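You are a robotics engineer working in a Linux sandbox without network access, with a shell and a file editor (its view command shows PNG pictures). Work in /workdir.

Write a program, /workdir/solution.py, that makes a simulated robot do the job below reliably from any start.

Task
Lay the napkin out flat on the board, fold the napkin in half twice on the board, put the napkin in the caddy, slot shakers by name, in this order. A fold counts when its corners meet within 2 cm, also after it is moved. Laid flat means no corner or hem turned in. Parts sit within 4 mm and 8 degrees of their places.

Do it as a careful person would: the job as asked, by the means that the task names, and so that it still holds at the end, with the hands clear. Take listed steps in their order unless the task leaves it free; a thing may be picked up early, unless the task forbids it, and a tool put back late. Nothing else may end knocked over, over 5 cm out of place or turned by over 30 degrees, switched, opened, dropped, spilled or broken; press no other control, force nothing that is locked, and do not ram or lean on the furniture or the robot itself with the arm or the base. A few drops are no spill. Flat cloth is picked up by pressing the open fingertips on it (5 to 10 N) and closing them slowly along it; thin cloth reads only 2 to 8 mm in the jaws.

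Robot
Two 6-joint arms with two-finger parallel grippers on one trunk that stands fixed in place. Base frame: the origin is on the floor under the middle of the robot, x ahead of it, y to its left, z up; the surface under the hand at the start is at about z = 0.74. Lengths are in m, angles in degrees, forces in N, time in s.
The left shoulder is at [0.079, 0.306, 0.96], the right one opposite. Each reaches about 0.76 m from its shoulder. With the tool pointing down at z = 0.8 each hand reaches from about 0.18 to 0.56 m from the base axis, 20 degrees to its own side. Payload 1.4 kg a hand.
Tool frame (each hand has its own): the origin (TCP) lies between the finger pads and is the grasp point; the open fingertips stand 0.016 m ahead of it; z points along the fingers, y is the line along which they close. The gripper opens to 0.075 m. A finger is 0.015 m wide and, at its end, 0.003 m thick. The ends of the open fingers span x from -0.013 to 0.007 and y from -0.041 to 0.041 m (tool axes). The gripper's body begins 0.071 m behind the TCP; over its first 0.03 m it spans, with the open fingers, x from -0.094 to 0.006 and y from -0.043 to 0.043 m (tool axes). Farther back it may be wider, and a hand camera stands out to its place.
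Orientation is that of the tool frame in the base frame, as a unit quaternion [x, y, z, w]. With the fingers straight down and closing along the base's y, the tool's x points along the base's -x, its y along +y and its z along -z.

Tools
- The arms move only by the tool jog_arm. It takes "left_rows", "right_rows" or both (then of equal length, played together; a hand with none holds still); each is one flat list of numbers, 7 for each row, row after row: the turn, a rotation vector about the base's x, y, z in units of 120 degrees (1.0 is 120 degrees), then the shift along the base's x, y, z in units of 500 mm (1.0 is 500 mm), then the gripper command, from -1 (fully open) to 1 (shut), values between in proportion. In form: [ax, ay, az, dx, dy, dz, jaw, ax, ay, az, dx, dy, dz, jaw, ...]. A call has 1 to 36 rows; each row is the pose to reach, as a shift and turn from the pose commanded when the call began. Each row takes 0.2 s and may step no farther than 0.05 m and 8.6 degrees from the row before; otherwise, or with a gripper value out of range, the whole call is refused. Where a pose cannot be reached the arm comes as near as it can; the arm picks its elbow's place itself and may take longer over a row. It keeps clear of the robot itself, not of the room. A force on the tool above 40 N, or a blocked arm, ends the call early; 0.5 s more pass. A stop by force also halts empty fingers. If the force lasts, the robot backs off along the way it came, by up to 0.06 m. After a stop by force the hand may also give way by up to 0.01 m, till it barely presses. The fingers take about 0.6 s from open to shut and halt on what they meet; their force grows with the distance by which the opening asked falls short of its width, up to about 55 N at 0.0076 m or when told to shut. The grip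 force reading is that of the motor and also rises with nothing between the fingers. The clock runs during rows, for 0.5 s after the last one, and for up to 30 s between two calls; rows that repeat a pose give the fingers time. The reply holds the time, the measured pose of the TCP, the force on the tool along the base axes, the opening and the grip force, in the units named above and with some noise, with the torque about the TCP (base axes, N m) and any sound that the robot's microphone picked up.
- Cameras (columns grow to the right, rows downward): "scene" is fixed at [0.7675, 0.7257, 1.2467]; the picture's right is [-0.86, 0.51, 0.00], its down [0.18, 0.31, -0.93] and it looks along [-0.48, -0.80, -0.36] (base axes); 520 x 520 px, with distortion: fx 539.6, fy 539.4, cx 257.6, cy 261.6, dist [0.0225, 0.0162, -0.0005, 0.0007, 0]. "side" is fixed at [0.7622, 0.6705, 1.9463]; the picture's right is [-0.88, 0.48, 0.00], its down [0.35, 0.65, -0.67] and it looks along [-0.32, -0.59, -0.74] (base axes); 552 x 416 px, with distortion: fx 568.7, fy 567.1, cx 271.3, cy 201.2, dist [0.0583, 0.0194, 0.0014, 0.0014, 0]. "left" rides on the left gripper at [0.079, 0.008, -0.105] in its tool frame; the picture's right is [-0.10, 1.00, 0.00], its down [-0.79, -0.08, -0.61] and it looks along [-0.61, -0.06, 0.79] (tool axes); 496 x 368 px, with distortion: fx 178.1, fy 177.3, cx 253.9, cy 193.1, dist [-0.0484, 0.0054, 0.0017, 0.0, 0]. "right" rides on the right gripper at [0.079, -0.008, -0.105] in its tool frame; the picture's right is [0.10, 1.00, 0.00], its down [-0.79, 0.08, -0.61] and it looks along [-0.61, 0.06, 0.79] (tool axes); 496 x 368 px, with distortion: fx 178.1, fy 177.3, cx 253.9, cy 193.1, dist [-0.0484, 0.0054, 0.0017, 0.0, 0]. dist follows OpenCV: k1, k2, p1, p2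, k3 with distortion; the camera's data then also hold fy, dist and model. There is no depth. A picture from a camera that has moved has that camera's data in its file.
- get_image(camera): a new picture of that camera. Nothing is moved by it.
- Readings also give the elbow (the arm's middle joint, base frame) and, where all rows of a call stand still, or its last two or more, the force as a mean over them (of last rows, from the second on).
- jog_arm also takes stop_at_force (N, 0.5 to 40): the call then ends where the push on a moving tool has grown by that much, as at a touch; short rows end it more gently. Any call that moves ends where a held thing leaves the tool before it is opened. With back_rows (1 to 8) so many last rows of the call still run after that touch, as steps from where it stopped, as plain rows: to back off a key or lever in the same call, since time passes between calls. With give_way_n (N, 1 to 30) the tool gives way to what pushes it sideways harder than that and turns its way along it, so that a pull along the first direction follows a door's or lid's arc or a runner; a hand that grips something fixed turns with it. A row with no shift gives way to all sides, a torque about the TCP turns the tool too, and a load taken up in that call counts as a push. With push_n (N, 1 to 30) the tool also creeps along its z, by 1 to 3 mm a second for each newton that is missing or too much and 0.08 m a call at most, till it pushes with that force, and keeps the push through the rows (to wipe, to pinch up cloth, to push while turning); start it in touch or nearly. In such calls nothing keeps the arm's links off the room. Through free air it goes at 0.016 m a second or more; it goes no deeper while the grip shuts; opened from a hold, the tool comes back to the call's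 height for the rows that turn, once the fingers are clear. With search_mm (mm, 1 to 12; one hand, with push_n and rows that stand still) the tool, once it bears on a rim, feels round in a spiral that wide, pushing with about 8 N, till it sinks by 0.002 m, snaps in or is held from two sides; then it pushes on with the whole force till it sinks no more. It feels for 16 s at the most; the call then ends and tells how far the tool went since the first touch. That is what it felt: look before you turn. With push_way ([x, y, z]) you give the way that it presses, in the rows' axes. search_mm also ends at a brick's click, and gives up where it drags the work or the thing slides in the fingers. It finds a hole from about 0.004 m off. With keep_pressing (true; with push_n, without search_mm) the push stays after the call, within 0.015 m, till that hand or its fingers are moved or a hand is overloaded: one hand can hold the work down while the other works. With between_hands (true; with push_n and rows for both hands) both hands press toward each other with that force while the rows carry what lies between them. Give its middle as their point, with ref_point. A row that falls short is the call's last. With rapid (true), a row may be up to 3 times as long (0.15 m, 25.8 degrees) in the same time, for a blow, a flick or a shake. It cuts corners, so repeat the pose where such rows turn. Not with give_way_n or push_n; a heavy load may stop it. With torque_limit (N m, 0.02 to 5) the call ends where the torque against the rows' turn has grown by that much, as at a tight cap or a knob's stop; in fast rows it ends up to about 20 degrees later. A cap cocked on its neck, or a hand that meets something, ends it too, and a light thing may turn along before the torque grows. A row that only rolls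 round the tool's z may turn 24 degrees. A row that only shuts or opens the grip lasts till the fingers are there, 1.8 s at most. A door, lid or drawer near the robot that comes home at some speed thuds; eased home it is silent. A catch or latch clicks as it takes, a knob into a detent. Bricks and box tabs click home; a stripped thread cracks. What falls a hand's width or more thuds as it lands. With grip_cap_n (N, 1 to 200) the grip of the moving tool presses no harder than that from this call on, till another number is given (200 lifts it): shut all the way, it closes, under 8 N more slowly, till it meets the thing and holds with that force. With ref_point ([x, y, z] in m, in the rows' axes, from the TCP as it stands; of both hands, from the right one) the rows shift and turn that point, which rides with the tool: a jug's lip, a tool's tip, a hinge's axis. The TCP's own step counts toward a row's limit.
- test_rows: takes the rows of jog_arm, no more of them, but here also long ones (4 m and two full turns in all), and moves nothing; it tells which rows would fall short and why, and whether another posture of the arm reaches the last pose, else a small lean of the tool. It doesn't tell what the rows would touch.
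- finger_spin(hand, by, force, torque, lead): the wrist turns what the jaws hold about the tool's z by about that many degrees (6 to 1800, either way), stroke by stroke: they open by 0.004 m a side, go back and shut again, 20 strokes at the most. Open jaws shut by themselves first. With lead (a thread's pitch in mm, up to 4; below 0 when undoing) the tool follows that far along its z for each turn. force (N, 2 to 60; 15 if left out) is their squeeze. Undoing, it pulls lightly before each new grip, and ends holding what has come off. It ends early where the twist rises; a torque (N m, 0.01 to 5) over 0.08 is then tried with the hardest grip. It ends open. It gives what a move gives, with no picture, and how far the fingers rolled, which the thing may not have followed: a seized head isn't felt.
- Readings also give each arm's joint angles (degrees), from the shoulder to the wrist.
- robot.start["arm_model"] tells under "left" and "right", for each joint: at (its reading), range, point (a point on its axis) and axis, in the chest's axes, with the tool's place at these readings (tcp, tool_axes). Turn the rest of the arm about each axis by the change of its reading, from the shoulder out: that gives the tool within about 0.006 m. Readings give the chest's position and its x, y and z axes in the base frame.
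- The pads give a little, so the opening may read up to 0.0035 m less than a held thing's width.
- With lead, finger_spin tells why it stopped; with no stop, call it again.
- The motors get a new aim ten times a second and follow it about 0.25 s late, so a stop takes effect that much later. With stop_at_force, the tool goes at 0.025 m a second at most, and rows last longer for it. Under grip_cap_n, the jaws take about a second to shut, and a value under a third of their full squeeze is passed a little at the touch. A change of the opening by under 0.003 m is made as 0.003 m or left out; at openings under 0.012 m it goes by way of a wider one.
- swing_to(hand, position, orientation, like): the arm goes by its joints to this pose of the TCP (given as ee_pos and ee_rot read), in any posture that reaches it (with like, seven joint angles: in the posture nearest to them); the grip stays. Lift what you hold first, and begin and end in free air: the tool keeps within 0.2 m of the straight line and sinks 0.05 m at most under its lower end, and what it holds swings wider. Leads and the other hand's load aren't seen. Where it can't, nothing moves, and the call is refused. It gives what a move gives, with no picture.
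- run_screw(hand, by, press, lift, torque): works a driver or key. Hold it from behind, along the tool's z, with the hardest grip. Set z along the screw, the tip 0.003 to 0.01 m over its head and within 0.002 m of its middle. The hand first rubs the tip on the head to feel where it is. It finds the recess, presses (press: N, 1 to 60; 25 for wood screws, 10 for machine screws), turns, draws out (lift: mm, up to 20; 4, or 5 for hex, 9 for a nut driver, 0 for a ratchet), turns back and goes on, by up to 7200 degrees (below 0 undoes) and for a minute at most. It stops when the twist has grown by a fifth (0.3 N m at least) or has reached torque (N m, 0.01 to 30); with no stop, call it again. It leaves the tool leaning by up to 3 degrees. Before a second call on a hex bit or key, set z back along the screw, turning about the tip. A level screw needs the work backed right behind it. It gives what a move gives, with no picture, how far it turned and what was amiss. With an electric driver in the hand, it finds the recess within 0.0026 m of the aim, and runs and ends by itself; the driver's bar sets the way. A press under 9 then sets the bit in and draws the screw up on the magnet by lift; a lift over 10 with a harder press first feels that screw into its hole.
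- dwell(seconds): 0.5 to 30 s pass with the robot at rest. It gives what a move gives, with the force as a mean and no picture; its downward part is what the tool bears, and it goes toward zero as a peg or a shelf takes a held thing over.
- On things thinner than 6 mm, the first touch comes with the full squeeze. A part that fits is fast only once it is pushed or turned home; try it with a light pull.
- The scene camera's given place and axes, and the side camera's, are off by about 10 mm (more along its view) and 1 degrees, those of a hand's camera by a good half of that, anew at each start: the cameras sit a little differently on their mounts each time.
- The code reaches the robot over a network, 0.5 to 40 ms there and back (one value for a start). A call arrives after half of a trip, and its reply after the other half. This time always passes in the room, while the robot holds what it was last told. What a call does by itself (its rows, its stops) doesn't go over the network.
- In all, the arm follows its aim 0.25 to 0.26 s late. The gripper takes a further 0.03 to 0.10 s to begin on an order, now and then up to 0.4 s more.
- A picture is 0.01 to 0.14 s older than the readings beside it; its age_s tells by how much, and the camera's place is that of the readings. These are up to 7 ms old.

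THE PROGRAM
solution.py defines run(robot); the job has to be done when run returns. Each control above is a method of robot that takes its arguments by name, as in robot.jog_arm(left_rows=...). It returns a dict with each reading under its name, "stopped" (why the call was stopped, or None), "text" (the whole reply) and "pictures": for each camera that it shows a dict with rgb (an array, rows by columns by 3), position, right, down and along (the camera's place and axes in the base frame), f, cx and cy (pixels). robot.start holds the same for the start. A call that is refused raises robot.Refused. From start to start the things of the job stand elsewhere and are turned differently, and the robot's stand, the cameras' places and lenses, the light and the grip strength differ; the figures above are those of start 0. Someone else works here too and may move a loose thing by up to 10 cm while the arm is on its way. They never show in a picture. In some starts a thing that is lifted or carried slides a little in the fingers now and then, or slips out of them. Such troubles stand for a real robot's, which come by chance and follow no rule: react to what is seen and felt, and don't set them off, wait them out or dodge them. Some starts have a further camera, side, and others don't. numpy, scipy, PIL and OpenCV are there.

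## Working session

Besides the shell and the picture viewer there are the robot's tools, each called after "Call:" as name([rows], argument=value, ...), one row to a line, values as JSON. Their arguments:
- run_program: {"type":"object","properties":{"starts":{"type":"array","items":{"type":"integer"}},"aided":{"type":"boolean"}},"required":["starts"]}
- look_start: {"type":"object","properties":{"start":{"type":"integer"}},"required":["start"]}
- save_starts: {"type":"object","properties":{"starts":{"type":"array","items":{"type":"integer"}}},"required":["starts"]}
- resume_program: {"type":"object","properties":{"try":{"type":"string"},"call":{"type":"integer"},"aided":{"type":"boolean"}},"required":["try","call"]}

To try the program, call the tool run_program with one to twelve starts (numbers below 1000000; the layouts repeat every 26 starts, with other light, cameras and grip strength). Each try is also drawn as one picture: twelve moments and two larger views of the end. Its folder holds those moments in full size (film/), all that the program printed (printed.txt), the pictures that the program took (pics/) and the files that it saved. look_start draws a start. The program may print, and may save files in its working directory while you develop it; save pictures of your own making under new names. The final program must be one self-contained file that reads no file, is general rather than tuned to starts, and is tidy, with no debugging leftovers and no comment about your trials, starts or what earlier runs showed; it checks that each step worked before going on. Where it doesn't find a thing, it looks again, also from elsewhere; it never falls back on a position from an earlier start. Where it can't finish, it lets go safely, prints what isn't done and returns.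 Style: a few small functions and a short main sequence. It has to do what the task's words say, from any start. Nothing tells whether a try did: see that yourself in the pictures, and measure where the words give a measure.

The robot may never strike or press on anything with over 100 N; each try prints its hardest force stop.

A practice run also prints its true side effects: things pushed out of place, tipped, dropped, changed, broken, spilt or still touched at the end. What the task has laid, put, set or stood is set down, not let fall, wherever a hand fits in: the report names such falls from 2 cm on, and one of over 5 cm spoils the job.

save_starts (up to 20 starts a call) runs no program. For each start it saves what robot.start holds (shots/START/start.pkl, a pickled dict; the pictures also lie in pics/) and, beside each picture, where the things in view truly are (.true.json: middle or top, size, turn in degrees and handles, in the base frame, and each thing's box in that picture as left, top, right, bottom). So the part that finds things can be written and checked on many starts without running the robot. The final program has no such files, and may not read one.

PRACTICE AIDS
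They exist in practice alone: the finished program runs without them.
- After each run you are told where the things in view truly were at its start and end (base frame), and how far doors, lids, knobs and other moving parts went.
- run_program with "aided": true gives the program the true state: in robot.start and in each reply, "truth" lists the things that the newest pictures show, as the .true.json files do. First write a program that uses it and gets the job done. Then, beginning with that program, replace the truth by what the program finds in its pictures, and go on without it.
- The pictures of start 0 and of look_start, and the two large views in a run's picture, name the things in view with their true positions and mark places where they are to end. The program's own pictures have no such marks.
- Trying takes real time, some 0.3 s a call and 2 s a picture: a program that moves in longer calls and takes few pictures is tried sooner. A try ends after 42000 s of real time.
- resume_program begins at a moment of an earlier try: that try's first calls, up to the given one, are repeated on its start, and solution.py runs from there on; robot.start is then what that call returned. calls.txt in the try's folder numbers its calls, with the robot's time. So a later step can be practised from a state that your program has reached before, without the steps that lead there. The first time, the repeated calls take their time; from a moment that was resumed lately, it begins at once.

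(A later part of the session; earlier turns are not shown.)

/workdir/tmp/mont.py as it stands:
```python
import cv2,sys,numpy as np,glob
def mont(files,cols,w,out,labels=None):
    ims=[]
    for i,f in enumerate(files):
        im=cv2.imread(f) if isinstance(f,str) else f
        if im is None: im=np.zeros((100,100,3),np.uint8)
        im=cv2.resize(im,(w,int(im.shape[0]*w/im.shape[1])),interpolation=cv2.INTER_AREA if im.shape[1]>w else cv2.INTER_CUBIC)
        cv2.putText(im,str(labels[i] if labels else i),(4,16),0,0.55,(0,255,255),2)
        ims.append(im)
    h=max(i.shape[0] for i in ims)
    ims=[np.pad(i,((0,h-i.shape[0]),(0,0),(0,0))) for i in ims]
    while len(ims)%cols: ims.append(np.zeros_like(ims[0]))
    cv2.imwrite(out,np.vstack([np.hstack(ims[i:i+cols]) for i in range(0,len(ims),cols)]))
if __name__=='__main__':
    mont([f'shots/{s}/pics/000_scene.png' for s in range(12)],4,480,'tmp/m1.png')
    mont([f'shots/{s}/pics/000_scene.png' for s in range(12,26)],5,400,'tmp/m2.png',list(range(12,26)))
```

Call:
run_program(starts=[0,3,4,7,8,10,16,20,21,22,24,25], aided=true)

```text
start 0: the program ran to its end; ended at 126 s after 75 calls; force stops 0; side effects: none; picture: runs/011_start0/film.png
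truly, at the start (base frame, m): napkin middle [0.439, -0.191, 0.775], its own corners [[0.583, -0.25, 0.775], [0.532, -0.058, 0.763], [0.321, -0.192, 0.763], [0.35, -0.325, 0.763]], 45% lying open; board top [0.41, -0.222, 0.762], turned -89.0 degrees; caddy top [0.353, -0.57, 0.746], turned -90.0 degrees; cheese shaker middle [0.553, 0.094, 0.778], turned 83.0 degrees; chili shaker middle [0.3, 0.094, 0.788], turned 155.0 degrees; basil shaker middle [0.451, 0.136, 0.788], turned 156.0 degrees; garlic shaker middle [0.352, 0.026, 0.788], turned -140.0 degrees; fennel shaker middle [0.382, 0.163, 0.788], turned 89.0 degrees; board middle [0.41, -0.222, 0.751], turned -89.0 degrees; caddy middle [0.389, -0.57, 0.755], turned -90.0 degrees; shaker stand middle [0.356, 0.102, 0.753], turned -83.0 degrees
truly, at the end (base frame, m): napkin middle [0.285, -0.215, 0.769], its own corners [[0.257, -0.354, 0.766], [0.242, -0.107, 0.799], [0.25, -0.058, 0.766], [0.244, -0.365, 0.764]], 39% lying open; board top [0.41, -0.222, 0.762], turned -89.0 degrees; caddy top [0.353, -0.57, 0.746], turned -90.0 degrees; cheese shaker middle [0.553, 0.094, 0.778], turned 83.0 degrees; chili shaker middle [0.3, 0.094, 0.788], turned 155.0 degrees; basil shaker middle [0.451, 0.136, 0.788], turned 156.0 degrees; garlic shaker middle [0.352, 0.026, 0.788], turned -140.0 degrees; fennel shaker middle [0.382, 0.163, 0.788], turned 89.0 degrees; caddy middle [0.389, -0.57, 0.755], turned -90.0 degrees; board middle [0.41, -0.222, 0.751], turned -89.0 degrees; shaker stand middle [0.356, 0.102, 0.753], turned -83.0 degrees

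start 3: the program ran to its end; ended at 73 s after 47 calls; force stops 0; side effects: napkin is still touched; picture: runs/011_start3/film.png
truly, at the start (base frame, m): napkin middle [0.457, -0.03, 0.777], its own corners [[0.617, -0.031, 0.776], [0.494, 0.124, 0.763], [0.33, -0.081, 0.767], [0.425, -0.174, 0.763]], 41% lying open; board top [0.463, -0.058, 0.762], turned -92.0 degrees; caddy top [0.403, -0.42, 0.746], turned -90.0 degrees; cheese shaker middle [0.551, 0.263, 0.788], turned -9.0 degrees; chili shaker middle [0.356, 0.306, 0.788], turned -79.0 degrees; basil shaker middle [0.509, 0.315, 0.788], turned 32.0 degrees; garlic shaker middle [0.33, 0.196, 0.788], turned 52.0 degrees; fennel shaker middle [0.422, 0.328, 0.788], turned -25.0 degrees; shaker stand middle [0.432, 0.282, 0.753], turned -79.0 degrees; board middle [0.463, -0.058, 0.751], turned -92.0 degrees; caddy middle [0.439, -0.42, 0.755], turned -90.0 degrees
truly, at the end (base frame, m): napkin middle [0.477, -0.066, 0.764], its own corners [[0.624, -0.243, 0.768], [0.632, 0.07, 0.763], [0.337, 0.085, 0.764], [0.325, -0.187, 0.763]], 92% lying open; board top [0.463, -0.058, 0.762], turned -92.0 degrees; caddy top [0.403, -0.42, 0.746], turned -90.0 degrees; cheese shaker middle [0.551, 0.263, 0.788], turned -9.0 degrees; chili shaker middle [0.356, 0.306, 0.788], turned -79.0 degrees; basil shaker middle [0.509, 0.315, 0.788], turned 32.0 degrees; garlic shaker middle [0.33, 0.196, 0.788], turned 52.0 degrees; fennel shaker middle [0.422, 0.328, 0.788], turned -25.0 degrees; board middle [0.463, -0.058, 0.751], turned -92.0 degrees; shaker stand middle [0.432, 0.282, 0.753], turned -79.0 degrees; caddy middle [0.439, -0.42, 0.755], turned -90.0 degrees

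start 4: the program ran to its end; ended at 118 s after 73 calls; force stops 0; side effects: none; picture: runs/011_start4/film.png
truly, at the start (base frame, m): napkin middle [0.365, -0.224, 0.775], its own corners [[0.517, -0.252, 0.773], [0.435, -0.076, 0.763], [0.254, -0.25, 0.763], [0.312, -0.376, 0.763]], 46% lying open; board top [0.344, -0.21, 0.762], turned -91.0 degrees; caddy top [0.303, -0.57, 0.746], turned -90.0 degrees; cheese shaker middle [0.442, 0.068, 0.788], turned 44.0 degrees; chili shaker middle [0.285, 0.179, 0.788], turned 83.0 degrees; basil shaker middle [0.425, 0.147, 0.788], turned -63.0 degrees; garlic shaker middle [0.279, 0.035, 0.788], turned -126.0 degrees; fennel shaker middle [0.365, 0.092, 0.788], turned -17.0 degrees; board middle [0.344, -0.21, 0.751], turned -91.0 degrees; shaker stand middle [0.334, 0.11, 0.753], turned -90.0 degrees; caddy middle [0.339, -0.57, 0.755], turned -90.0 degrees
truly, at the end (base frame, m): napkin middle [0.243, -0.216, 0.767], its own corners [[0.261, -0.352, 0.77], [0.213, -0.088, 0.773], [0.192, -0.06, 0.763], [0.185, -0.369, 0.763]], 42% lying open; board top [0.344, -0.21, 0.762], turned -91.0 degrees; caddy top [0.303, -0.57, 0.746], turned -90.0 degrees; cheese shaker middle [0.442, 0.068, 0.788], turned 44.0 degrees; chili shaker middle [0.285, 0.179, 0.788], turned 83.0 degrees; basil shaker middle [0.425, 0.147, 0.788], turned -63.0 degrees; garlic shaker middle [0.279, 0.035, 0.788], turned -126.0 degrees; fennel shaker middle [0.365, 0.092, 0.788], turned -17.0 degrees; caddy middle [0.339, -0.57, 0.755], turned -90.0 degrees; board middle [0.344, -0.21, 0.751], turned -91.0 degrees; shaker stand middle [0.334, 0.11, 0.753], turned -90.0 degrees

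start 7: the program ran to its end; ended at 121 s after 71 calls; force stops 0; side effects: none; picture: runs/011_start7/film.png
truly, at the start (base frame, m): napkin middle [0.411, 0.031, 0.775], its own corners [[0.547, -0.047, 0.777], [0.526, 0.146, 0.763], [0.293, 0.042, 0.763], [0.308, -0.086, 0.763]], 43% lying open; board top [0.409, -0.005, 0.762], turned -90.0 degrees; caddy top [0.353, -0.37, 0.746], turned -90.0 degrees; cheese shaker middle [0.482, 0.283, 0.788], turned 172.0 degrees; chili shaker middle [0.281, 0.364, 0.788], turned -1.0 degrees; basil shaker middle [0.501, 0.37, 0.788], turned 93.0 degrees; garlic shaker middle [0.351, 0.264, 0.788], turned 51.0 degrees; fennel shaker middle [0.422, 0.32, 0.788], turned 15.0 degrees; board middle [0.409, -0.005, 0.751], turned -90.0 degrees; shaker stand middle [0.411, 0.341, 0.753], turned -86.0 degrees; caddy middle [0.389, -0.37, 0.755], turned -90.0 degrees
truly, at the end (base frame, m): napkin middle [0.27, 0.005, 0.766], its own corners [[0.27, -0.139, 0.769], [0.246, 0.123, 0.769], [0.2, 0.143, 0.741], [0.249, -0.161, 0.764]], 42% lying open; board top [0.409, -0.005, 0.762], turned -90.0 degrees; caddy top [0.353, -0.37, 0.746], turned -90.0 degrees; cheese shaker middle [0.482, 0.283, 0.788], turned 172.0 degrees; chili shaker middle [0.281, 0.364, 0.788], turned -1.0 degrees; basil shaker middle [0.501, 0.37, 0.788], turned 93.0 degrees; garlic shaker middle [0.351, 0.264, 0.788], turned 51.0 degrees; fennel shaker middle [0.422, 0.32, 0.788], turned 15.0 degrees; caddy middle [0.389, -0.37, 0.755], turned -90.0 degrees; shaker stand middle [0.411, 0.341, 0.753], turned -86.0 degrees

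start 8: the program ran to its end; ended at 0 s after 1 calls; force stops 0; side effects: none; picture: runs/011_start8/film.png
truly, at the start (base frame, m): napkin middle [0.447, -0.028, 0.775], its own corners [[0.593, -0.087, 0.776], [0.548, 0.101, 0.763], [0.334, -0.035, 0.763], [0.356, -0.159, 0.763]], 45% lying open; board top [0.465, -0.06, 0.762], turned -87.0 degrees; caddy top [0.403, -0.42, 0.746], turned -90.0 degrees; cheese shaker middle [0.589, 0.208, 0.788], turned 50.0 degrees; chili shaker middle [0.282, 0.279, 0.778], turned 42.0 degrees; basil shaker middle [0.579, 0.306, 0.788], turned -159.0 degrees; garlic shaker middle [0.465, 0.229, 0.788], turned -45.0 degrees; fennel shaker middle [0.491, 0.3, 0.788], turned 81.0 degrees; board middle [0.465, -0.06, 0.751], turned -87.0 degrees; shaker stand middle [0.484, 0.278, 0.753], turned -92.0 degrees; caddy middle [0.439, -0.42, 0.755], turned -90.0 degrees
truly, at the end (base frame, m): napkin middle [0.447, -0.028, 0.775], its own corners [[0.593, -0.087, 0.776], [0.548, 0.101, 0.763], [0.334, -0.035, 0.763], [0.356, -0.159, 0.763]], 45% lying open; board top [0.465, -0.06, 0.762], turned -87.0 degrees; caddy top [0.403, -0.42, 0.746], turned -90.0 degrees; cheese shaker middle [0.589, 0.208, 0.788], turned 50.0 degrees; chili shaker middle [0.282, 0.279, 0.778], turned 42.0 degrees; basil shaker middle [0.579, 0.306, 0.788], turned -159.0 degrees; garlic shaker middle [0.465, 0.229, 0.788], turned -45.0 degrees; fennel shaker middle [0.491, 0.3, 0.788], turned 81.0 degrees; board middle [0.465, -0.06, 0.751], turned -87.0 degrees; shaker stand middle [0.484, 0.278, 0.753], turned -92.0 degrees; caddy middle [0.439, -0.42, 0.755], turned -90.0 degrees

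start 10: the program ran to its end; ended at 134 s after 76 calls; force stops 0; side effects: none; picture: runs/011_start10/film.png
truly, at the start (base frame, m): napkin middle [0.387, -0.066, 0.776], its own corners [[0.534, -0.124, 0.776], [0.495, 0.063, 0.763], [0.272, -0.072, 0.763], [0.297, -0.197, 0.763]], 45% lying open; board top [0.408, -0.11, 0.762], turned -89.0 degrees; caddy top [0.353, -0.47, 0.746], turned -90.0 degrees; cheese shaker middle [0.465, 0.176, 0.788], turned 16.0 degrees; chili shaker middle [0.299, 0.269, 0.788], turned 133.0 degrees; basil shaker middle [0.559, 0.253, 0.778], turned -124.0 degrees; garlic shaker middle [0.305, 0.195, 0.788], turned 95.0 degrees; fennel shaker middle [0.428, 0.243, 0.788], turned 31.0 degrees; board middle [0.408, -0.11, 0.751], turned -89.0 degrees; shaker stand middle [0.357, 0.221, 0.753], turned -87.0 degrees; caddy middle [0.389, -0.47, 0.755], turned -90.0 degrees
truly, at the end (base frame, m): napkin middle [0.293, -0.101, 0.766], its own corners [[0.263, -0.247, 0.766], [0.272, 0.023, 0.765], [0.254, 0.062, 0.763], [0.237, -0.256, 0.763]], 43% lying open; board top [0.408, -0.11, 0.762], turned -89.0 degrees; caddy top [0.353, -0.47, 0.746], turned -90.0 degrees; cheese shaker middle [0.465, 0.176, 0.788], turned 16.0 degrees; chili shaker middle [0.299, 0.269, 0.788], turned 133.0 degrees; basil shaker middle [0.559, 0.253, 0.778], turned -124.0 degrees; garlic shaker middle [0.305, 0.195, 0.788], turned 95.0 degrees; fennel shaker middle [0.428, 0.243, 0.788], turned 31.0 degrees; caddy middle [0.389, -0.47, 0.755], turned -90.0 degrees; shaker stand middle [0.357, 0.221, 0.753], turned -87.0 degrees; board middle [0.408, -0.11, 0.751], turned -89.0 degrees

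start 16: the program ran to its end; ended at 0 s after 1 calls; force stops 0; side effects: none; picture: runs/011_start16/film.png
truly, at the start (base frame, m): napkin middle [0.395, 0.026, 0.775], its own corners [[0.545, -0.013, 0.775], [0.471, 0.169, 0.763], [0.28, 0.01, 0.763], [0.331, -0.125, 0.763]], 46% lying open; board top [0.407, -0.004, 0.762], turned -92.0 degrees; caddy top [0.353, -0.37, 0.746], turned -90.0 degrees; cheese shaker middle [0.444, 0.279, 0.788], turned 1.0 degrees; chili shaker middle [0.323, 0.376, 0.788], turned 67.0 degrees; basil shaker middle [0.459, 0.35, 0.788], turned -90.0 degrees; garlic shaker middle [0.25, 0.266, 0.788], turned -14.0 degrees; fennel shaker middle [0.37, 0.304, 0.788], turned 20.0 degrees; board middle [0.407, -0.004, 0.751], turned -92.0 degrees; shaker stand middle [0.384, 0.31, 0.753], turned -90.0 degrees; caddy middle [0.389, -0.37, 0.755], turned -90.0 degrees
truly, at the end (base frame, m): napkin middle [0.395, 0.026, 0.775], its own corners [[0.545, -0.013, 0.775], [0.471, 0.169, 0.763], [0.28, 0.01, 0.763], [0.331, -0.125, 0.763]], 46% lying open; board top [0.407, -0.004, 0.762], turned -92.0 degrees; caddy top [0.353, -0.37, 0.746], turned -90.0 degrees; cheese shaker middle [0.444, 0.279, 0.788], turned 1.0 degrees; chili shaker middle [0.323, 0.376, 0.788], turned 67.0 degrees; basil shaker middle [0.459, 0.35, 0.788], turned -90.0 degrees; garlic shaker middle [0.25, 0.266, 0.788], turned -14.0 degrees; fennel shaker middle [0.37, 0.304, 0.788], turned 20.0 degrees; board middle [0.407, -0.004, 0.751], turned -92.0 degrees; shaker stand middle [0.384, 0.31, 0.753], turned -90.0 degrees; caddy middle [0.389, -0.37, 0.755], turned -90.0 degrees

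start 20: the program ran to its end; ended at 123 s after 74 calls; force stops 0; side effects: none; picture: runs/011_start20/film.png
truly, at the start (base frame, m): napkin middle [0.464, -0.076, 0.776], its own corners [[0.613, -0.115, 0.776], [0.54, 0.067, 0.763], [0.349, -0.096, 0.763], [0.389, -0.218, 0.763]], 44% lying open; board top [0.465, -0.061, 0.762], turned -92.0 degrees; caddy top [0.403, -0.42, 0.746], turned -90.0 degrees; cheese shaker middle [0.522, 0.212, 0.788], turned -96.0 degrees; chili shaker middle [0.416, 0.303, 0.788], turned -45.0 degrees; basil shaker middle [0.544, 0.305, 0.788], turned -47.0 degrees; garlic shaker middle [0.323, 0.189, 0.788], turned -14.0 degrees; fennel shaker middle [0.475, 0.233, 0.788], turned 175.0 degrees; board middle [0.465, -0.061, 0.751], turned -92.0 degrees; shaker stand middle [0.437, 0.261, 0.753], turned -96.0 degrees; caddy middle [0.439, -0.42, 0.755], turned -90.0 degrees
truly, at the end (base frame, m): napkin middle [0.561, -0.072, 0.766], its own corners [[0.603, -0.236, 0.766], [0.608, 0.082, 0.763], [0.589, 0.079, 0.765], [0.586, -0.206, 0.765]], 43% lying open; board top [0.465, -0.061, 0.762], turned -92.0 degrees; caddy top [0.403, -0.42, 0.746], turned -90.0 degrees; cheese shaker middle [0.522, 0.212, 0.788], turned -96.0 degrees; chili shaker middle [0.416, 0.303, 0.788], turned -45.0 degrees; basil shaker middle [0.544, 0.305, 0.788], turned -47.0 degrees; garlic shaker middle [0.323, 0.189, 0.788], turned -14.0 degrees; fennel shaker middle [0.475, 0.233, 0.788], turned 175.0 degrees; caddy middle [0.439, -0.42, 0.755], turned -90.0 degrees; shaker stand middle [0.437, 0.261, 0.753], turned -96.0 degrees

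start 21: the program ran to its end; ended at 115 s after 71 calls; force stops 0; side effects: none; picture: runs/011_start21/film.png
truly, at the start (base frame, m): napkin middle [0.37, -0.089, 0.775], its own corners [[0.522, -0.132, 0.777], [0.461, 0.049, 0.763], [0.251, -0.111, 0.763], [0.291, -0.229, 0.763]], 44% lying open; board top [0.357, -0.068, 0.762], turned -90.0 degrees; caddy top [0.303, -0.42, 0.746], turned -90.0 degrees; cheese shaker middle [0.412, 0.207, 0.788], turned -91.0 degrees; chili shaker middle [0.228, 0.289, 0.788], turned -91.0 degrees; basil shaker middle [0.506, 0.315, 0.778], turned 72.0 degrees; garlic shaker middle [0.207, 0.219, 0.788], turned 55.0 degrees; fennel shaker middle [0.351, 0.276, 0.788], turned -165.0 degrees; board middle [0.357, -0.068, 0.751], turned -90.0 degrees; shaker stand middle [0.322, 0.248, 0.753], turned -91.0 degrees; caddy middle [0.339, -0.42, 0.755], turned -90.0 degrees
truly, at the end (base frame, m): napkin middle [0.458, -0.069, 0.766], its own corners [[0.51, -0.227, 0.767], [0.49, 0.084, 0.764], [0.47, 0.084, 0.768], [0.479, -0.204, 0.765]], 43% lying open; board top [0.357, -0.068, 0.762], turned -90.0 degrees; caddy top [0.303, -0.42, 0.746], turned -90.0 degrees; cheese shaker middle [0.412, 0.207, 0.788], turned -91.0 degrees; chili shaker middle [0.228, 0.289, 0.788], turned -91.0 degrees; basil shaker middle [0.506, 0.315, 0.778], turned 72.0 degrees; garlic shaker middle [0.207, 0.219, 0.788], turned 55.0 degrees; fennel shaker middle [0.351, 0.276, 0.788], turned -165.0 degrees; caddy middle [0.339, -0.42, 0.755], turned -90.0 degrees; shaker stand middle [0.322, 0.248, 0.753], turned -91.0 degrees; board middle [0.357, -0.068, 0.751], turned -90.0 degrees

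start 22: the program ran to its end; ended at 121 s after 72 calls; force stops 0; side effects: none; picture: runs/011_start22/film.png
truly, at the start (base frame, m): napkin middle [0.46, -0.122, 0.775], its own corners [[0.611, -0.167, 0.776], [0.546, 0.018, 0.763], [0.326, -0.133, 0.763], [0.382, -0.263, 0.763]], 44% lying open; board top [0.457, -0.111, 0.762], turned -88.0 degrees; caddy top [0.403, -0.47, 0.746], turned -90.0 degrees; cheese shaker middle [0.534, 0.148, 0.788], turned -69.0 degrees; chili shaker middle [0.409, 0.229, 0.788], turned -87.0 degrees; basil shaker middle [0.555, 0.252, 0.788], turned 16.0 degrees; garlic shaker middle [0.277, 0.186, 0.778], turned 125.0 degrees; fennel shaker middle [0.472, 0.225, 0.788], turned -28.0 degrees; board middle [0.457, -0.111, 0.751], turned -88.0 degrees; caddy middle [0.439, -0.47, 0.755], turned -90.0 degrees; shaker stand middle [0.446, 0.201, 0.753], turned -89.0 degrees
truly, at the end (base frame, m): napkin middle [0.56, -0.116, 0.766], its own corners [[0.606, -0.28, 0.772], [0.608, 0.04, 0.763], [0.588, 0.042, 0.765], [0.568, -0.266, 0.768]], 42% lying open; board top [0.457, -0.111, 0.762], turned -88.0 degrees; caddy top [0.403, -0.47, 0.746], turned -90.0 degrees; cheese shaker middle [0.534, 0.148, 0.788], turned -69.0 degrees; chili shaker middle [0.409, 0.229, 0.788], turned -87.0 degrees; basil shaker middle [0.555, 0.252, 0.788], turned 16.0 degrees; garlic shaker middle [0.277, 0.186, 0.778], turned 125.0 degrees; fennel shaker middle [0.472, 0.225, 0.788], turned -28.0 degrees; caddy middle [0.439, -0.47, 0.755], turned -90.0 degrees; shaker stand middle [0.446, 0.201, 0.753], turned -89.0 degrees; board middle [0.457, -0.111, 0.751], turned -88.0 degrees

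start 24: the program ran to its end; ended at 127 s after 76 calls; force stops 0; side effects: none; picture: runs/011_start24/film.png
truly, at the start (base frame, m): napkin middle [0.417, -0.034, 0.775], its own corners [[0.573, -0.043, 0.777], [0.469, 0.119, 0.763], [0.308, -0.077, 0.763], [0.371, -0.189, 0.763]], 44% lying open; board top [0.408, -0.01, 0.762], turned -93.0 degrees; caddy top [0.353, -0.37, 0.746], turned -90.0 degrees; cheese shaker middle [0.509, 0.284, 0.788], turned 159.0 degrees; chili shaker middle [0.364, 0.373, 0.788], turned -96.0 degrees; basil shaker middle [0.514, 0.372, 0.788], turned 139.0 degrees; garlic shaker middle [0.317, 0.296, 0.788], turned 148.0 degrees; fennel shaker middle [0.438, 0.349, 0.788], turned -14.0 degrees; board middle [0.408, -0.01, 0.751], turned -93.0 degrees; shaker stand middle [0.454, 0.324, 0.753], turned -96.0 degrees; caddy middle [0.389, -0.37, 0.755], turned -90.0 degrees
truly, at the end (base frame, m): napkin middle [0.49, -0.024, 0.768], its own corners [[0.555, -0.181, 0.763], [0.499, 0.107, 0.763], [0.48, 0.094, 0.764], [0.533, -0.165, 0.763]], 38% lying open; board top [0.408, -0.01, 0.762], turned -93.0 degrees; caddy top [0.353, -0.37, 0.746], turned -90.0 degrees; cheese shaker middle [0.509, 0.284, 0.788], turned 159.0 degrees; chili shaker middle [0.364, 0.373, 0.788], turned -96.0 degrees; basil shaker middle [0.514, 0.372, 0.788], turned 139.0 degrees; garlic shaker middle [0.317, 0.296, 0.788], turned 148.0 degrees; fennel shaker middle [0.438, 0.349, 0.788], turned -14.0 degrees; caddy middle [0.389, -0.37, 0.755], turned -90.0 degrees; shaker stand middle [0.454, 0.324, 0.753], turned -96.0 degrees

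start 25: the program ran to its end; ended at 129 s after 72 calls; force stops 0; side effects: none; picture: runs/011_start25/film.png
truly, at the start (base frame, m): napkin middle [0.479, -0.06, 0.775], its own corners [[0.634, -0.089, 0.776], [0.557, 0.084, 0.763], [0.371, -0.084, 0.763], [0.416, -0.204, 0.763]], 44% lying open; board top [0.462, -0.062, 0.762], turned -91.0 degrees; caddy top [0.403, -0.42, 0.746], turned -90.0 degrees; cheese shaker middle [0.543, 0.182, 0.788], turned -176.0 degrees; chili shaker middle [0.274, 0.321, 0.778], turned 86.0 degrees; basil shaker middle [0.51, 0.323, 0.788], turned -107.0 degrees; garlic shaker middle [0.382, 0.192, 0.788], turned 72.0 degrees; fennel shaker middle [0.469, 0.234, 0.788], turned 12.0 degrees; board middle [0.462, -0.062, 0.751], turned -91.0 degrees; shaker stand middle [0.467, 0.263, 0.753], turned -93.0 degrees; caddy middle [0.439, -0.42, 0.755], turned -90.0 degrees
truly, at the end (base frame, m): napkin middle [0.554, -0.071, 0.765], its own corners [[0.597, -0.238, 0.763], [0.613, 0.083, 0.763], [0.603, 0.066, 0.767], [0.573, -0.215, 0.766]], 46% lying open; board top [0.462, -0.062, 0.762], turned -91.0 degrees; caddy top [0.403, -0.42, 0.746], turned -90.0 degrees; cheese shaker middle [0.543, 0.182, 0.788], turned -176.0 degrees; chili shaker middle [0.274, 0.321, 0.778], turned 86.0 degrees; basil shaker middle [0.51, 0.323, 0.788], turned -107.0 degrees; garlic shaker middle [0.382, 0.192, 0.788], turned 72.0 degrees; fennel shaker middle [0.469, 0.234, 0.788], turned 12.0 degrees; caddy middle [0.439, -0.42, 0.755], turned -90.0 degrees; shaker stand middle [0.467, 0.263, 0.753], turned -93.0 degrees
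```

```bash
cd /workdir; for s in 8 16; do tail -4 runs/011_start$s/log.txt | cut -c1-200; done; for s in 0 3 7 10 20 25; do echo == $s; grep -v "checkpoint\|board'\|fingers\|state \|snap\|@start\|@hang\|@mid" runs/011_start$s/log.txt | cut -c1-190; done
```

```text
Refused: -1.0053333333333336 is not a number from -1 to 1

Refused: -1.0026666666666668 is not a number from -1 to 1

== 0
[28 46s] pinch right tilt 6 touch [1. 2. 7.] shut [3. 8. 7.] (0.003, 10.8) then 0.0025 8.1
[28 46s] pinch left tilt 27 touch [ 5. -6. 10.] shut [ 15. -20.  10.] (0.002, 8.9) then 0.002 9.6
[37 64s] @flat1 [[155, -128, 11], [157, 126, 1], [-152, 142, 1], [-133, -173, 1]] sides [254, 309, 316, 292] diag [409, 417] open 0.87 top 28
[46 78s] pinch left tilt 0 touch [ 0. -1.  1.] shut [ 1. -0.  0.] (0.0016, 55.0) then 0.0016 54.7
[46 78s] pinch right tilt 0 touch [ 3. -1.  3.] shut [ 3. -9.  3.] (0.002, 55.6) then 0.0018 54.7
[47 82s] unreachable carry left [ 0.595 -0.11   1.075]
[55 97s] @flat2 [[128, -169, 9], [146, 148, 1], [-167, 150, 2], [-167, -146, 1]] sides [318, 313, 296, 296] diag [435, 429] open 0.96 top 12
[64 112s] pinch left tilt 42 touch [ 5. -5. 12.] shut [13. -8. 13.] (0.0021, 15.4) then 0.0021 15.4
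[64 112s] pinch right tilt 0 touch [4. 0. 6.] shut [  5. -10.   6.] (0.002, 19.7) then 0.002 18.7
[69 118s] @down [[-148, -110, 5], [-157, 109, 21], [-160, 164, 4], [-166, -143, 2]] sides [220, 58, 307, 38] diag [274, 253] open 0.38 top 32
[69 118s] tips [array([-164.,  108.,   13.]), array([-164., -103.,   13.])]
[74 124s] @fold1 [[-153, -132, 4], [-168, 115, 37], [-160, 164, 4], [-166, -143, 2]] sides [250, 60, 307, 17] diag [296, 260] open 0.39 top 37
== 3
[21 28s] STOPPED stopped in row 15 (left hand): the arm was blocked (arm near the other arm); the commanded pose is now the measured one
[22 30s] STOPPED stopped in row 5 (left hand): the arm was blocked (arm near the other arm); the commanded pose is now the measured one
[22 30s] left hand out of reach, approached as far as the arm can row 5 (row 5: the arm would meet the other arm; short by 0.011 m and 0.0 degrees)
[22 30s] right hand out of reach, approached as far as the arm can row 5 (row 5: the arm would meet the other arm; short by 0.011 m and 0.0 degrees)
[23 30s] left hand out of reach, approached as far as the arm can row 1 (row 1: the arm would meet the other arm; short by 0.013 m and 1.0 degrees)
[23 30s] right hand out of reach, approached as far as the arm can row 1 (row 1: the arm would meet the other arm; short by 0.024 m and 1.0 degrees)
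[24 31s] STOPPED stopped in row 1 (left hand): the arm was blocked (arm near the other arm); the commanded pose is now the measured one
[24 31s] left hand out of reach, approached as far as the arm can row 1 (row 1: the arm would meet the other arm; short by 0.011 m and 1.0 degrees)
[24 31s] right hand out of reach, approached as far as the arm can row 1 (row 1: the arm would meet the other arm; short by 0.023 m and 2.0 degrees)
[27 40s] pinch right tilt 24 touch [ -5. -13.  23.] shut [13. -2.  7.] (0.0016, 52.6) then 0.0016 53.3
[27 40s] pinch left tilt 0 touch [ 2.  5. 12.] shut [-1.  0. -3.] (0.0018, 52.9) then 0.0018 52.9
[37 60s] @flat1 [[160, -172, 21], [169, 127, 2], [-125, 163, 1], [-139, -150, 1]] sides [300, 296, 313, 300] diag [440, 414] open 0.96 top 24
[45 73s] pinch left tilt 0 touch [ 1. -2.  2.] shut [0. 4. 1.] (0.0, 40.9) then 0.0 40.5
[45 73s] pinch right tilt 0 touch [-1. -0.  2.] shut [-1. -9.  2.] (0.0018, 52.5) then 0.0018 52.6
[47 73s] @failed [[161, -185, 6], [169, 128, 1], [-126, 143, 2], [-138, -129, 1]] sides [313, 295, 272, 304] diag [436, 400] open 0.92 top 15
== 7
[28 45s] pinch right tilt 12 touch [-1. -1.  6.] shut [5. 8. 5.] (0.0015, 59.3) then 0.0015 59.2
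[28 45s] pinch left tilt 0 touch [1. 0. 3.] shut [2. 1. 2.] (0.0021, 10.9) then 0.0021 10.2
[38 64s] @flat1 [[164, -118, 2], [140, 127, 1], [-98, 148, 0], [-144, -142, 1]] sides [246, 239, 294, 309] diag [373, 391] open 0.87 top 25
[44 76s] pinch left tilt 0 touch [ 0. -0.  3.] shut [-1.  9.  3.] (0.0017, 59.2) then 0.0017 59.1
[44 76s] pinch right tilt 0 touch [ 1. -1.  3.] shut [-1. -6.  3.] (0.0017, 58.9) then 0.0017 59.4
[54 94s] @flat2 [[138, -113, 2], [77, 186, 1], [-191, 153, 1], [-163, -149, 1]] sides [305, 270, 303, 303] diag [423, 412] open 0.95 top 15
[60 107s] pinch left tilt 0 touch [-1. -1.  3.] shut [2. 6. 2.] (0.0019, 58.9) then 0.0019 58.8
[60 107s] pinch right tilt 9 touch [1. 0. 5.] shut [ 6. -3.  5.] (0.0017, 59.2) then 0.0017 58.8
[65 112s] @down [[-142, -113, 2], [-167, 119, 5], [-210, 148, -20], [-161, -154, 1]] sides [233, 58, 307, 45] diag [271, 273] open 0.42 top 31
[65 112s] tips [array([-186.,  110.,   15.]), array([-157., -105.,   16.])]
[70 118s] @fold1 [[-139, -134, 7], [-163, 128, 7], [-209, 148, -21], [-160, -156, 2]] sides [263, 57, 309, 31] diag [292, 284] open 0.42 top 29
== 10
[28 54s] pinch right tilt 0 touch [2. 0. 4.] shut [1. 4. 2.] (0.0016, 59.0) then 0.0016 59.2
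[28 54s] pinch left tilt 3 touch [1. 0. 3.] shut [ 3. -7.  2.] (0.002, 59.4) then 0.002 59.2
[38 73s] @flat1 [[168, -142, 1], [139, 127, 1], [-147, 166, 1], [-143, -149, 1]] sides [271, 289, 315, 311] diag [441, 395] open 0.95 top 13
[47 87s] pinch left tilt 0 touch [ 2. -3.  3.] shut [ 1. -0.  3.] (0.002, 20.6) then 0.002 20.7
[47 87s] pinch right tilt 0 touch [3. 0. 4.] shut [ 2. -6.  3.] (0.002, 14.1) then 0.002 13.9
[56 105s] @flat2 [[137, -176, 1], [128, 119, 1], [-163, 150, 1], [-171, -147, 1]] sides [295, 293, 297, 309] diag [443, 400] open 0.97 top 10
[65 120s] pinch left tilt 21 touch [ 2. -1.  6.] shut [12. -1.  5.] (0.0016, 59.4) then 0.0016 59.1
[65 120s] pinch right tilt 0 touch [-0. -1.  2.] shut [ 1. -8.  1.] (0.002, 16.7) then 0.002 16.7
[70 125s] @down [[-142, -109, 3], [-144, 117, 2], [-157, 168, 1], [-171, -145, 3]] sides [226, 53, 313, 46] diag [277, 263] open 0.42 top 28
[70 125s] tips [array([-158.,  106.,   18.]), array([-164., -106.,   18.])]
[75 131s] @fold1 [[-145, -137, 4], [-136, 133, 3], [-154, 172, 1], [-171, -146, 1]] sides [270, 43, 318, 28] diag [309, 281] open 0.43 top 23
== 20
[28 43s] pinch right tilt 18 touch [6. 1. 7.] shut [17. 10.  7.] (0.0018, 50.8) then 0.0018 50.5
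[28 43s] pinch left tilt 12 touch [-0. -0.  5.] shut [ 8. -9.  4.] (0.0018, 51.0) then 0.0018 50.6
[38 62s] @flat1 [[129, -154, 14], [146, 132, 4], [-133, 158, 1], [-133, -158, 1]] sides [287, 280, 316, 262] diag [408, 402] open 0.89 top 20
[47 76s] pinch left tilt 0 touch [ 0. -0.  3.] shut [2. 2. 3.] (0.0021, 10.0) then 0.0021 9.6
[47 76s] pinch right tilt 0 touch [ 0. -1.  2.] shut [ 0. -5.  2.] (0.0021, 9.7) then 0.0021 9.9
[57 96s] @flat2 [[122, -172, 11], [138, 140, 13], [-168, 147, 1], [-168, -151, 1]] sides [312, 306, 298, 291] diag [431, 422] open 0.93 top 13
[63 108s] pinch left tilt 0 touch [-1.  1.  4.] shut [-2.  6.  3.] (0.0024, 5.9) then 0.0024 5.2
[63 108s] pinch right tilt 0 touch [-0. -0.  2.] shut [-2. -5.  2.] (0.0024, 7.5) then 0.0024 7.6
[68 113s] @down [[135, -173, 12], [139, 138, 15], [121, 105, 2], [123, -131, 13]] sides [311, 40, 236, 44] diag [279, 269] open 0.42 top 40
[68 113s] tips [array([135.,  99.,  15.]), array([ 118., -130.,   17.])]
[73 120s] @fold1 [[138, -175, 4], [143, 143, 1], [124, 140, 3], [121, -145, 3]] sides [318, 19, 285, 34] diag [315, 289] open 0.43 top 24
== 25
[28 51s] pinch right tilt 24 touch [ 2.  0. 11.] shut [17. 11. 11.] (0.0019, 51.1) then 0.0019 51.1
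[28 51s] pinch left tilt 15 touch [ 3. -3.  4.] shut [ 13. -15.   4.] (0.0026, 6.4) then 0.0024 6.4
[38 70s] @flat1 [[135, -153, 20], [130, 135, 4], [-142, 125, 1], [-91, -188, 1]] sides [288, 272, 317, 229] diag [393, 391] open 0.79 top 33
[44 82s] pinch left tilt 0 touch [-0. -1.  2.] shut [2. 2. 2.] (0.0016, 50.7) then 0.0016 51.2
[44 82s] pinch right tilt 0 touch [-1. -1.  6.] shut [-2. -5.  6.] (0.0019, 50.6) then 0.0019 50.9
[54 101s] @flat2 [[129, -175, 11], [149, 141, 1], [-165, 152, 1], [-171, -146, 1]] sides [317, 314, 298, 302] diag [440, 430] open 0.96 top 12
[61 114s] pinch left tilt 0 touch [-1. -0.  1.] shut [-1.  4.  1.] (0.0019, 14.6) then 0.0019 13.9
[61 114s] pinch right tilt 0 touch [0. 0. 5.] shut [-1. -5.  5.] (0.0018, 51.1) then 0.0018 51.0
[66 120s] @down [[132, -174, 11], [151, 140, 1], [142, 104, 11], [121, -134, 16]] sides [315, 38, 239, 42] diag [278, 276] open 0.43 top 40
[66 120s] tips [array([135., 105.,  -3.]), array([ 118., -134.,    5.])]
[71 126s] @fold1 [[135, -176, 1], [151, 145, 1], [141, 128, 5], [111, -153, 4]] sides [321, 20, 283, 33] diag [304, 301] open 0.46 top 25
```

```bash
cd /workdir; python3 - <<'E'
import sys,glob,os; sys.path.insert(0,'tmp')
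from mont import mont
fs=[];ls=[]
for tag in('flat1','flat2','fold1'):
  for s in (0,4,7,10,20,21,22,24,25):
    f=glob.glob(f'runs/011_start{s}/s*_{tag}.png'); fs.append(f[0]); ls.append(f'{s} {tag}')
mont(fs,9,220,'tmp/m.png',ls)
E
```

```text
(no output)
```

View /workdir/tmp/m.png

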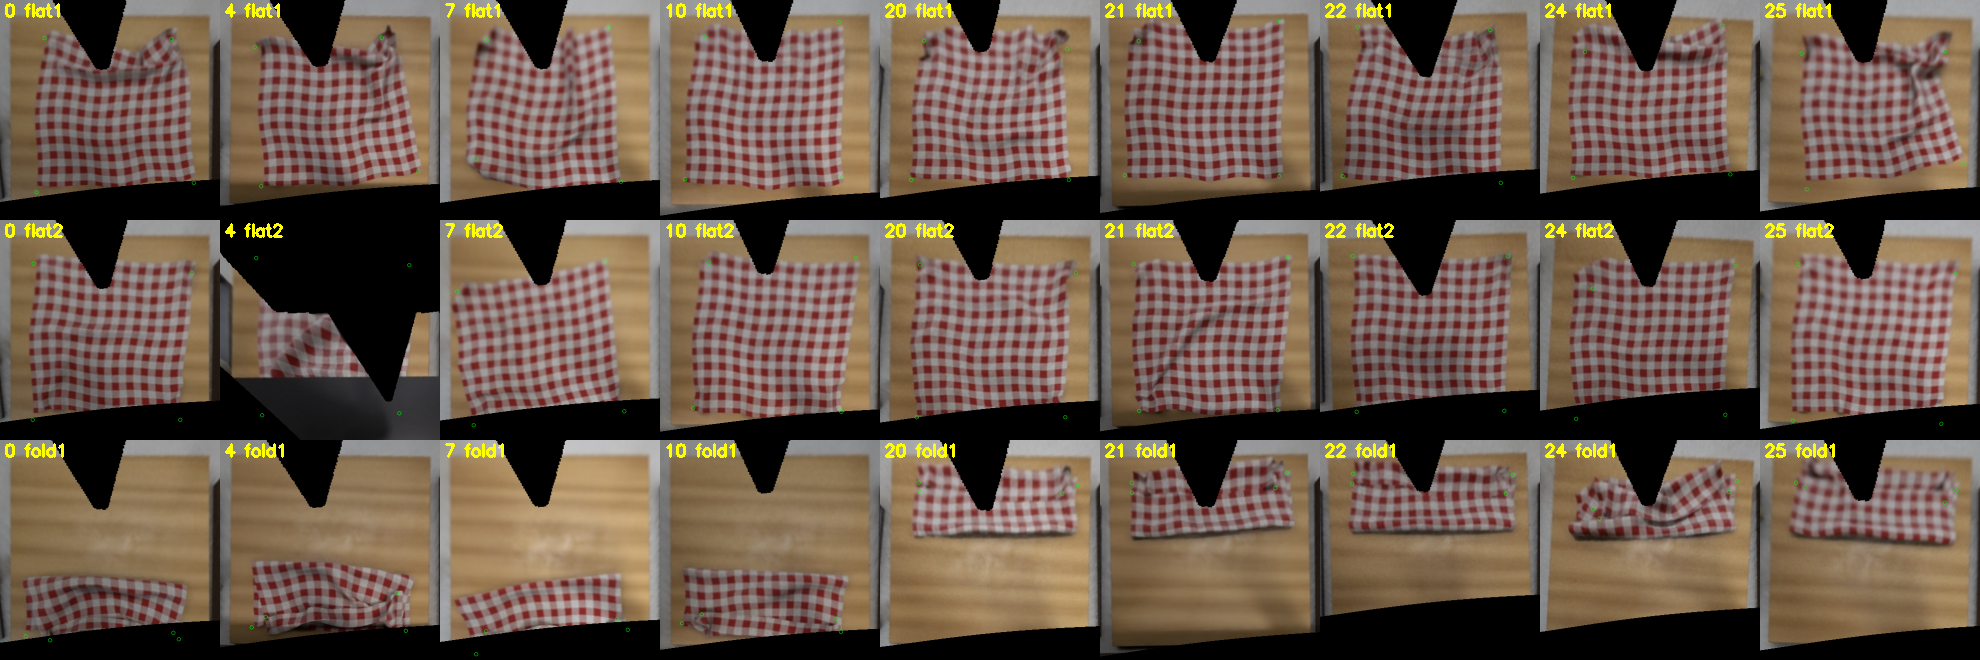

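```bash
cd /workdir; python3 - <<'E'
import sys,glob,os,cv2,numpy as np
rows=[]
for s in (7,10,20,22):
    r=[]
    for tag in('mid_scene','down_scene','down_left','fold1_scene'):
        im=cv2.imread(glob.glob(f'runs/011_start{s}/s*_{tag}.png')[0])
        if 'scene' in tag:
            m=(im[...,2].astype(int)>1.8*im[...,1])&(im[...,2]>90)&(abs(im[...,0].astype(int)-im[...,1])<14)
            m=cv2.blur(m.astype(np.float32),(61,61)); y,x=np.unravel_index(m.argmax(),m.shape)
            y=np.clip(y,90,im.shape[0]-90);x=np.clip(x,120,im.shape[1]-120); im=im[y-90:y+90,x-120:x+120]
        r.append(cv2.resize(im,(480,360),interpolation=cv2.INTER_CUBIC))
    rows.append(np.hstack(r))
cv2.imwrite('tmp/m.png',np.vstack(rows))
E
```

```text
(no output)
```

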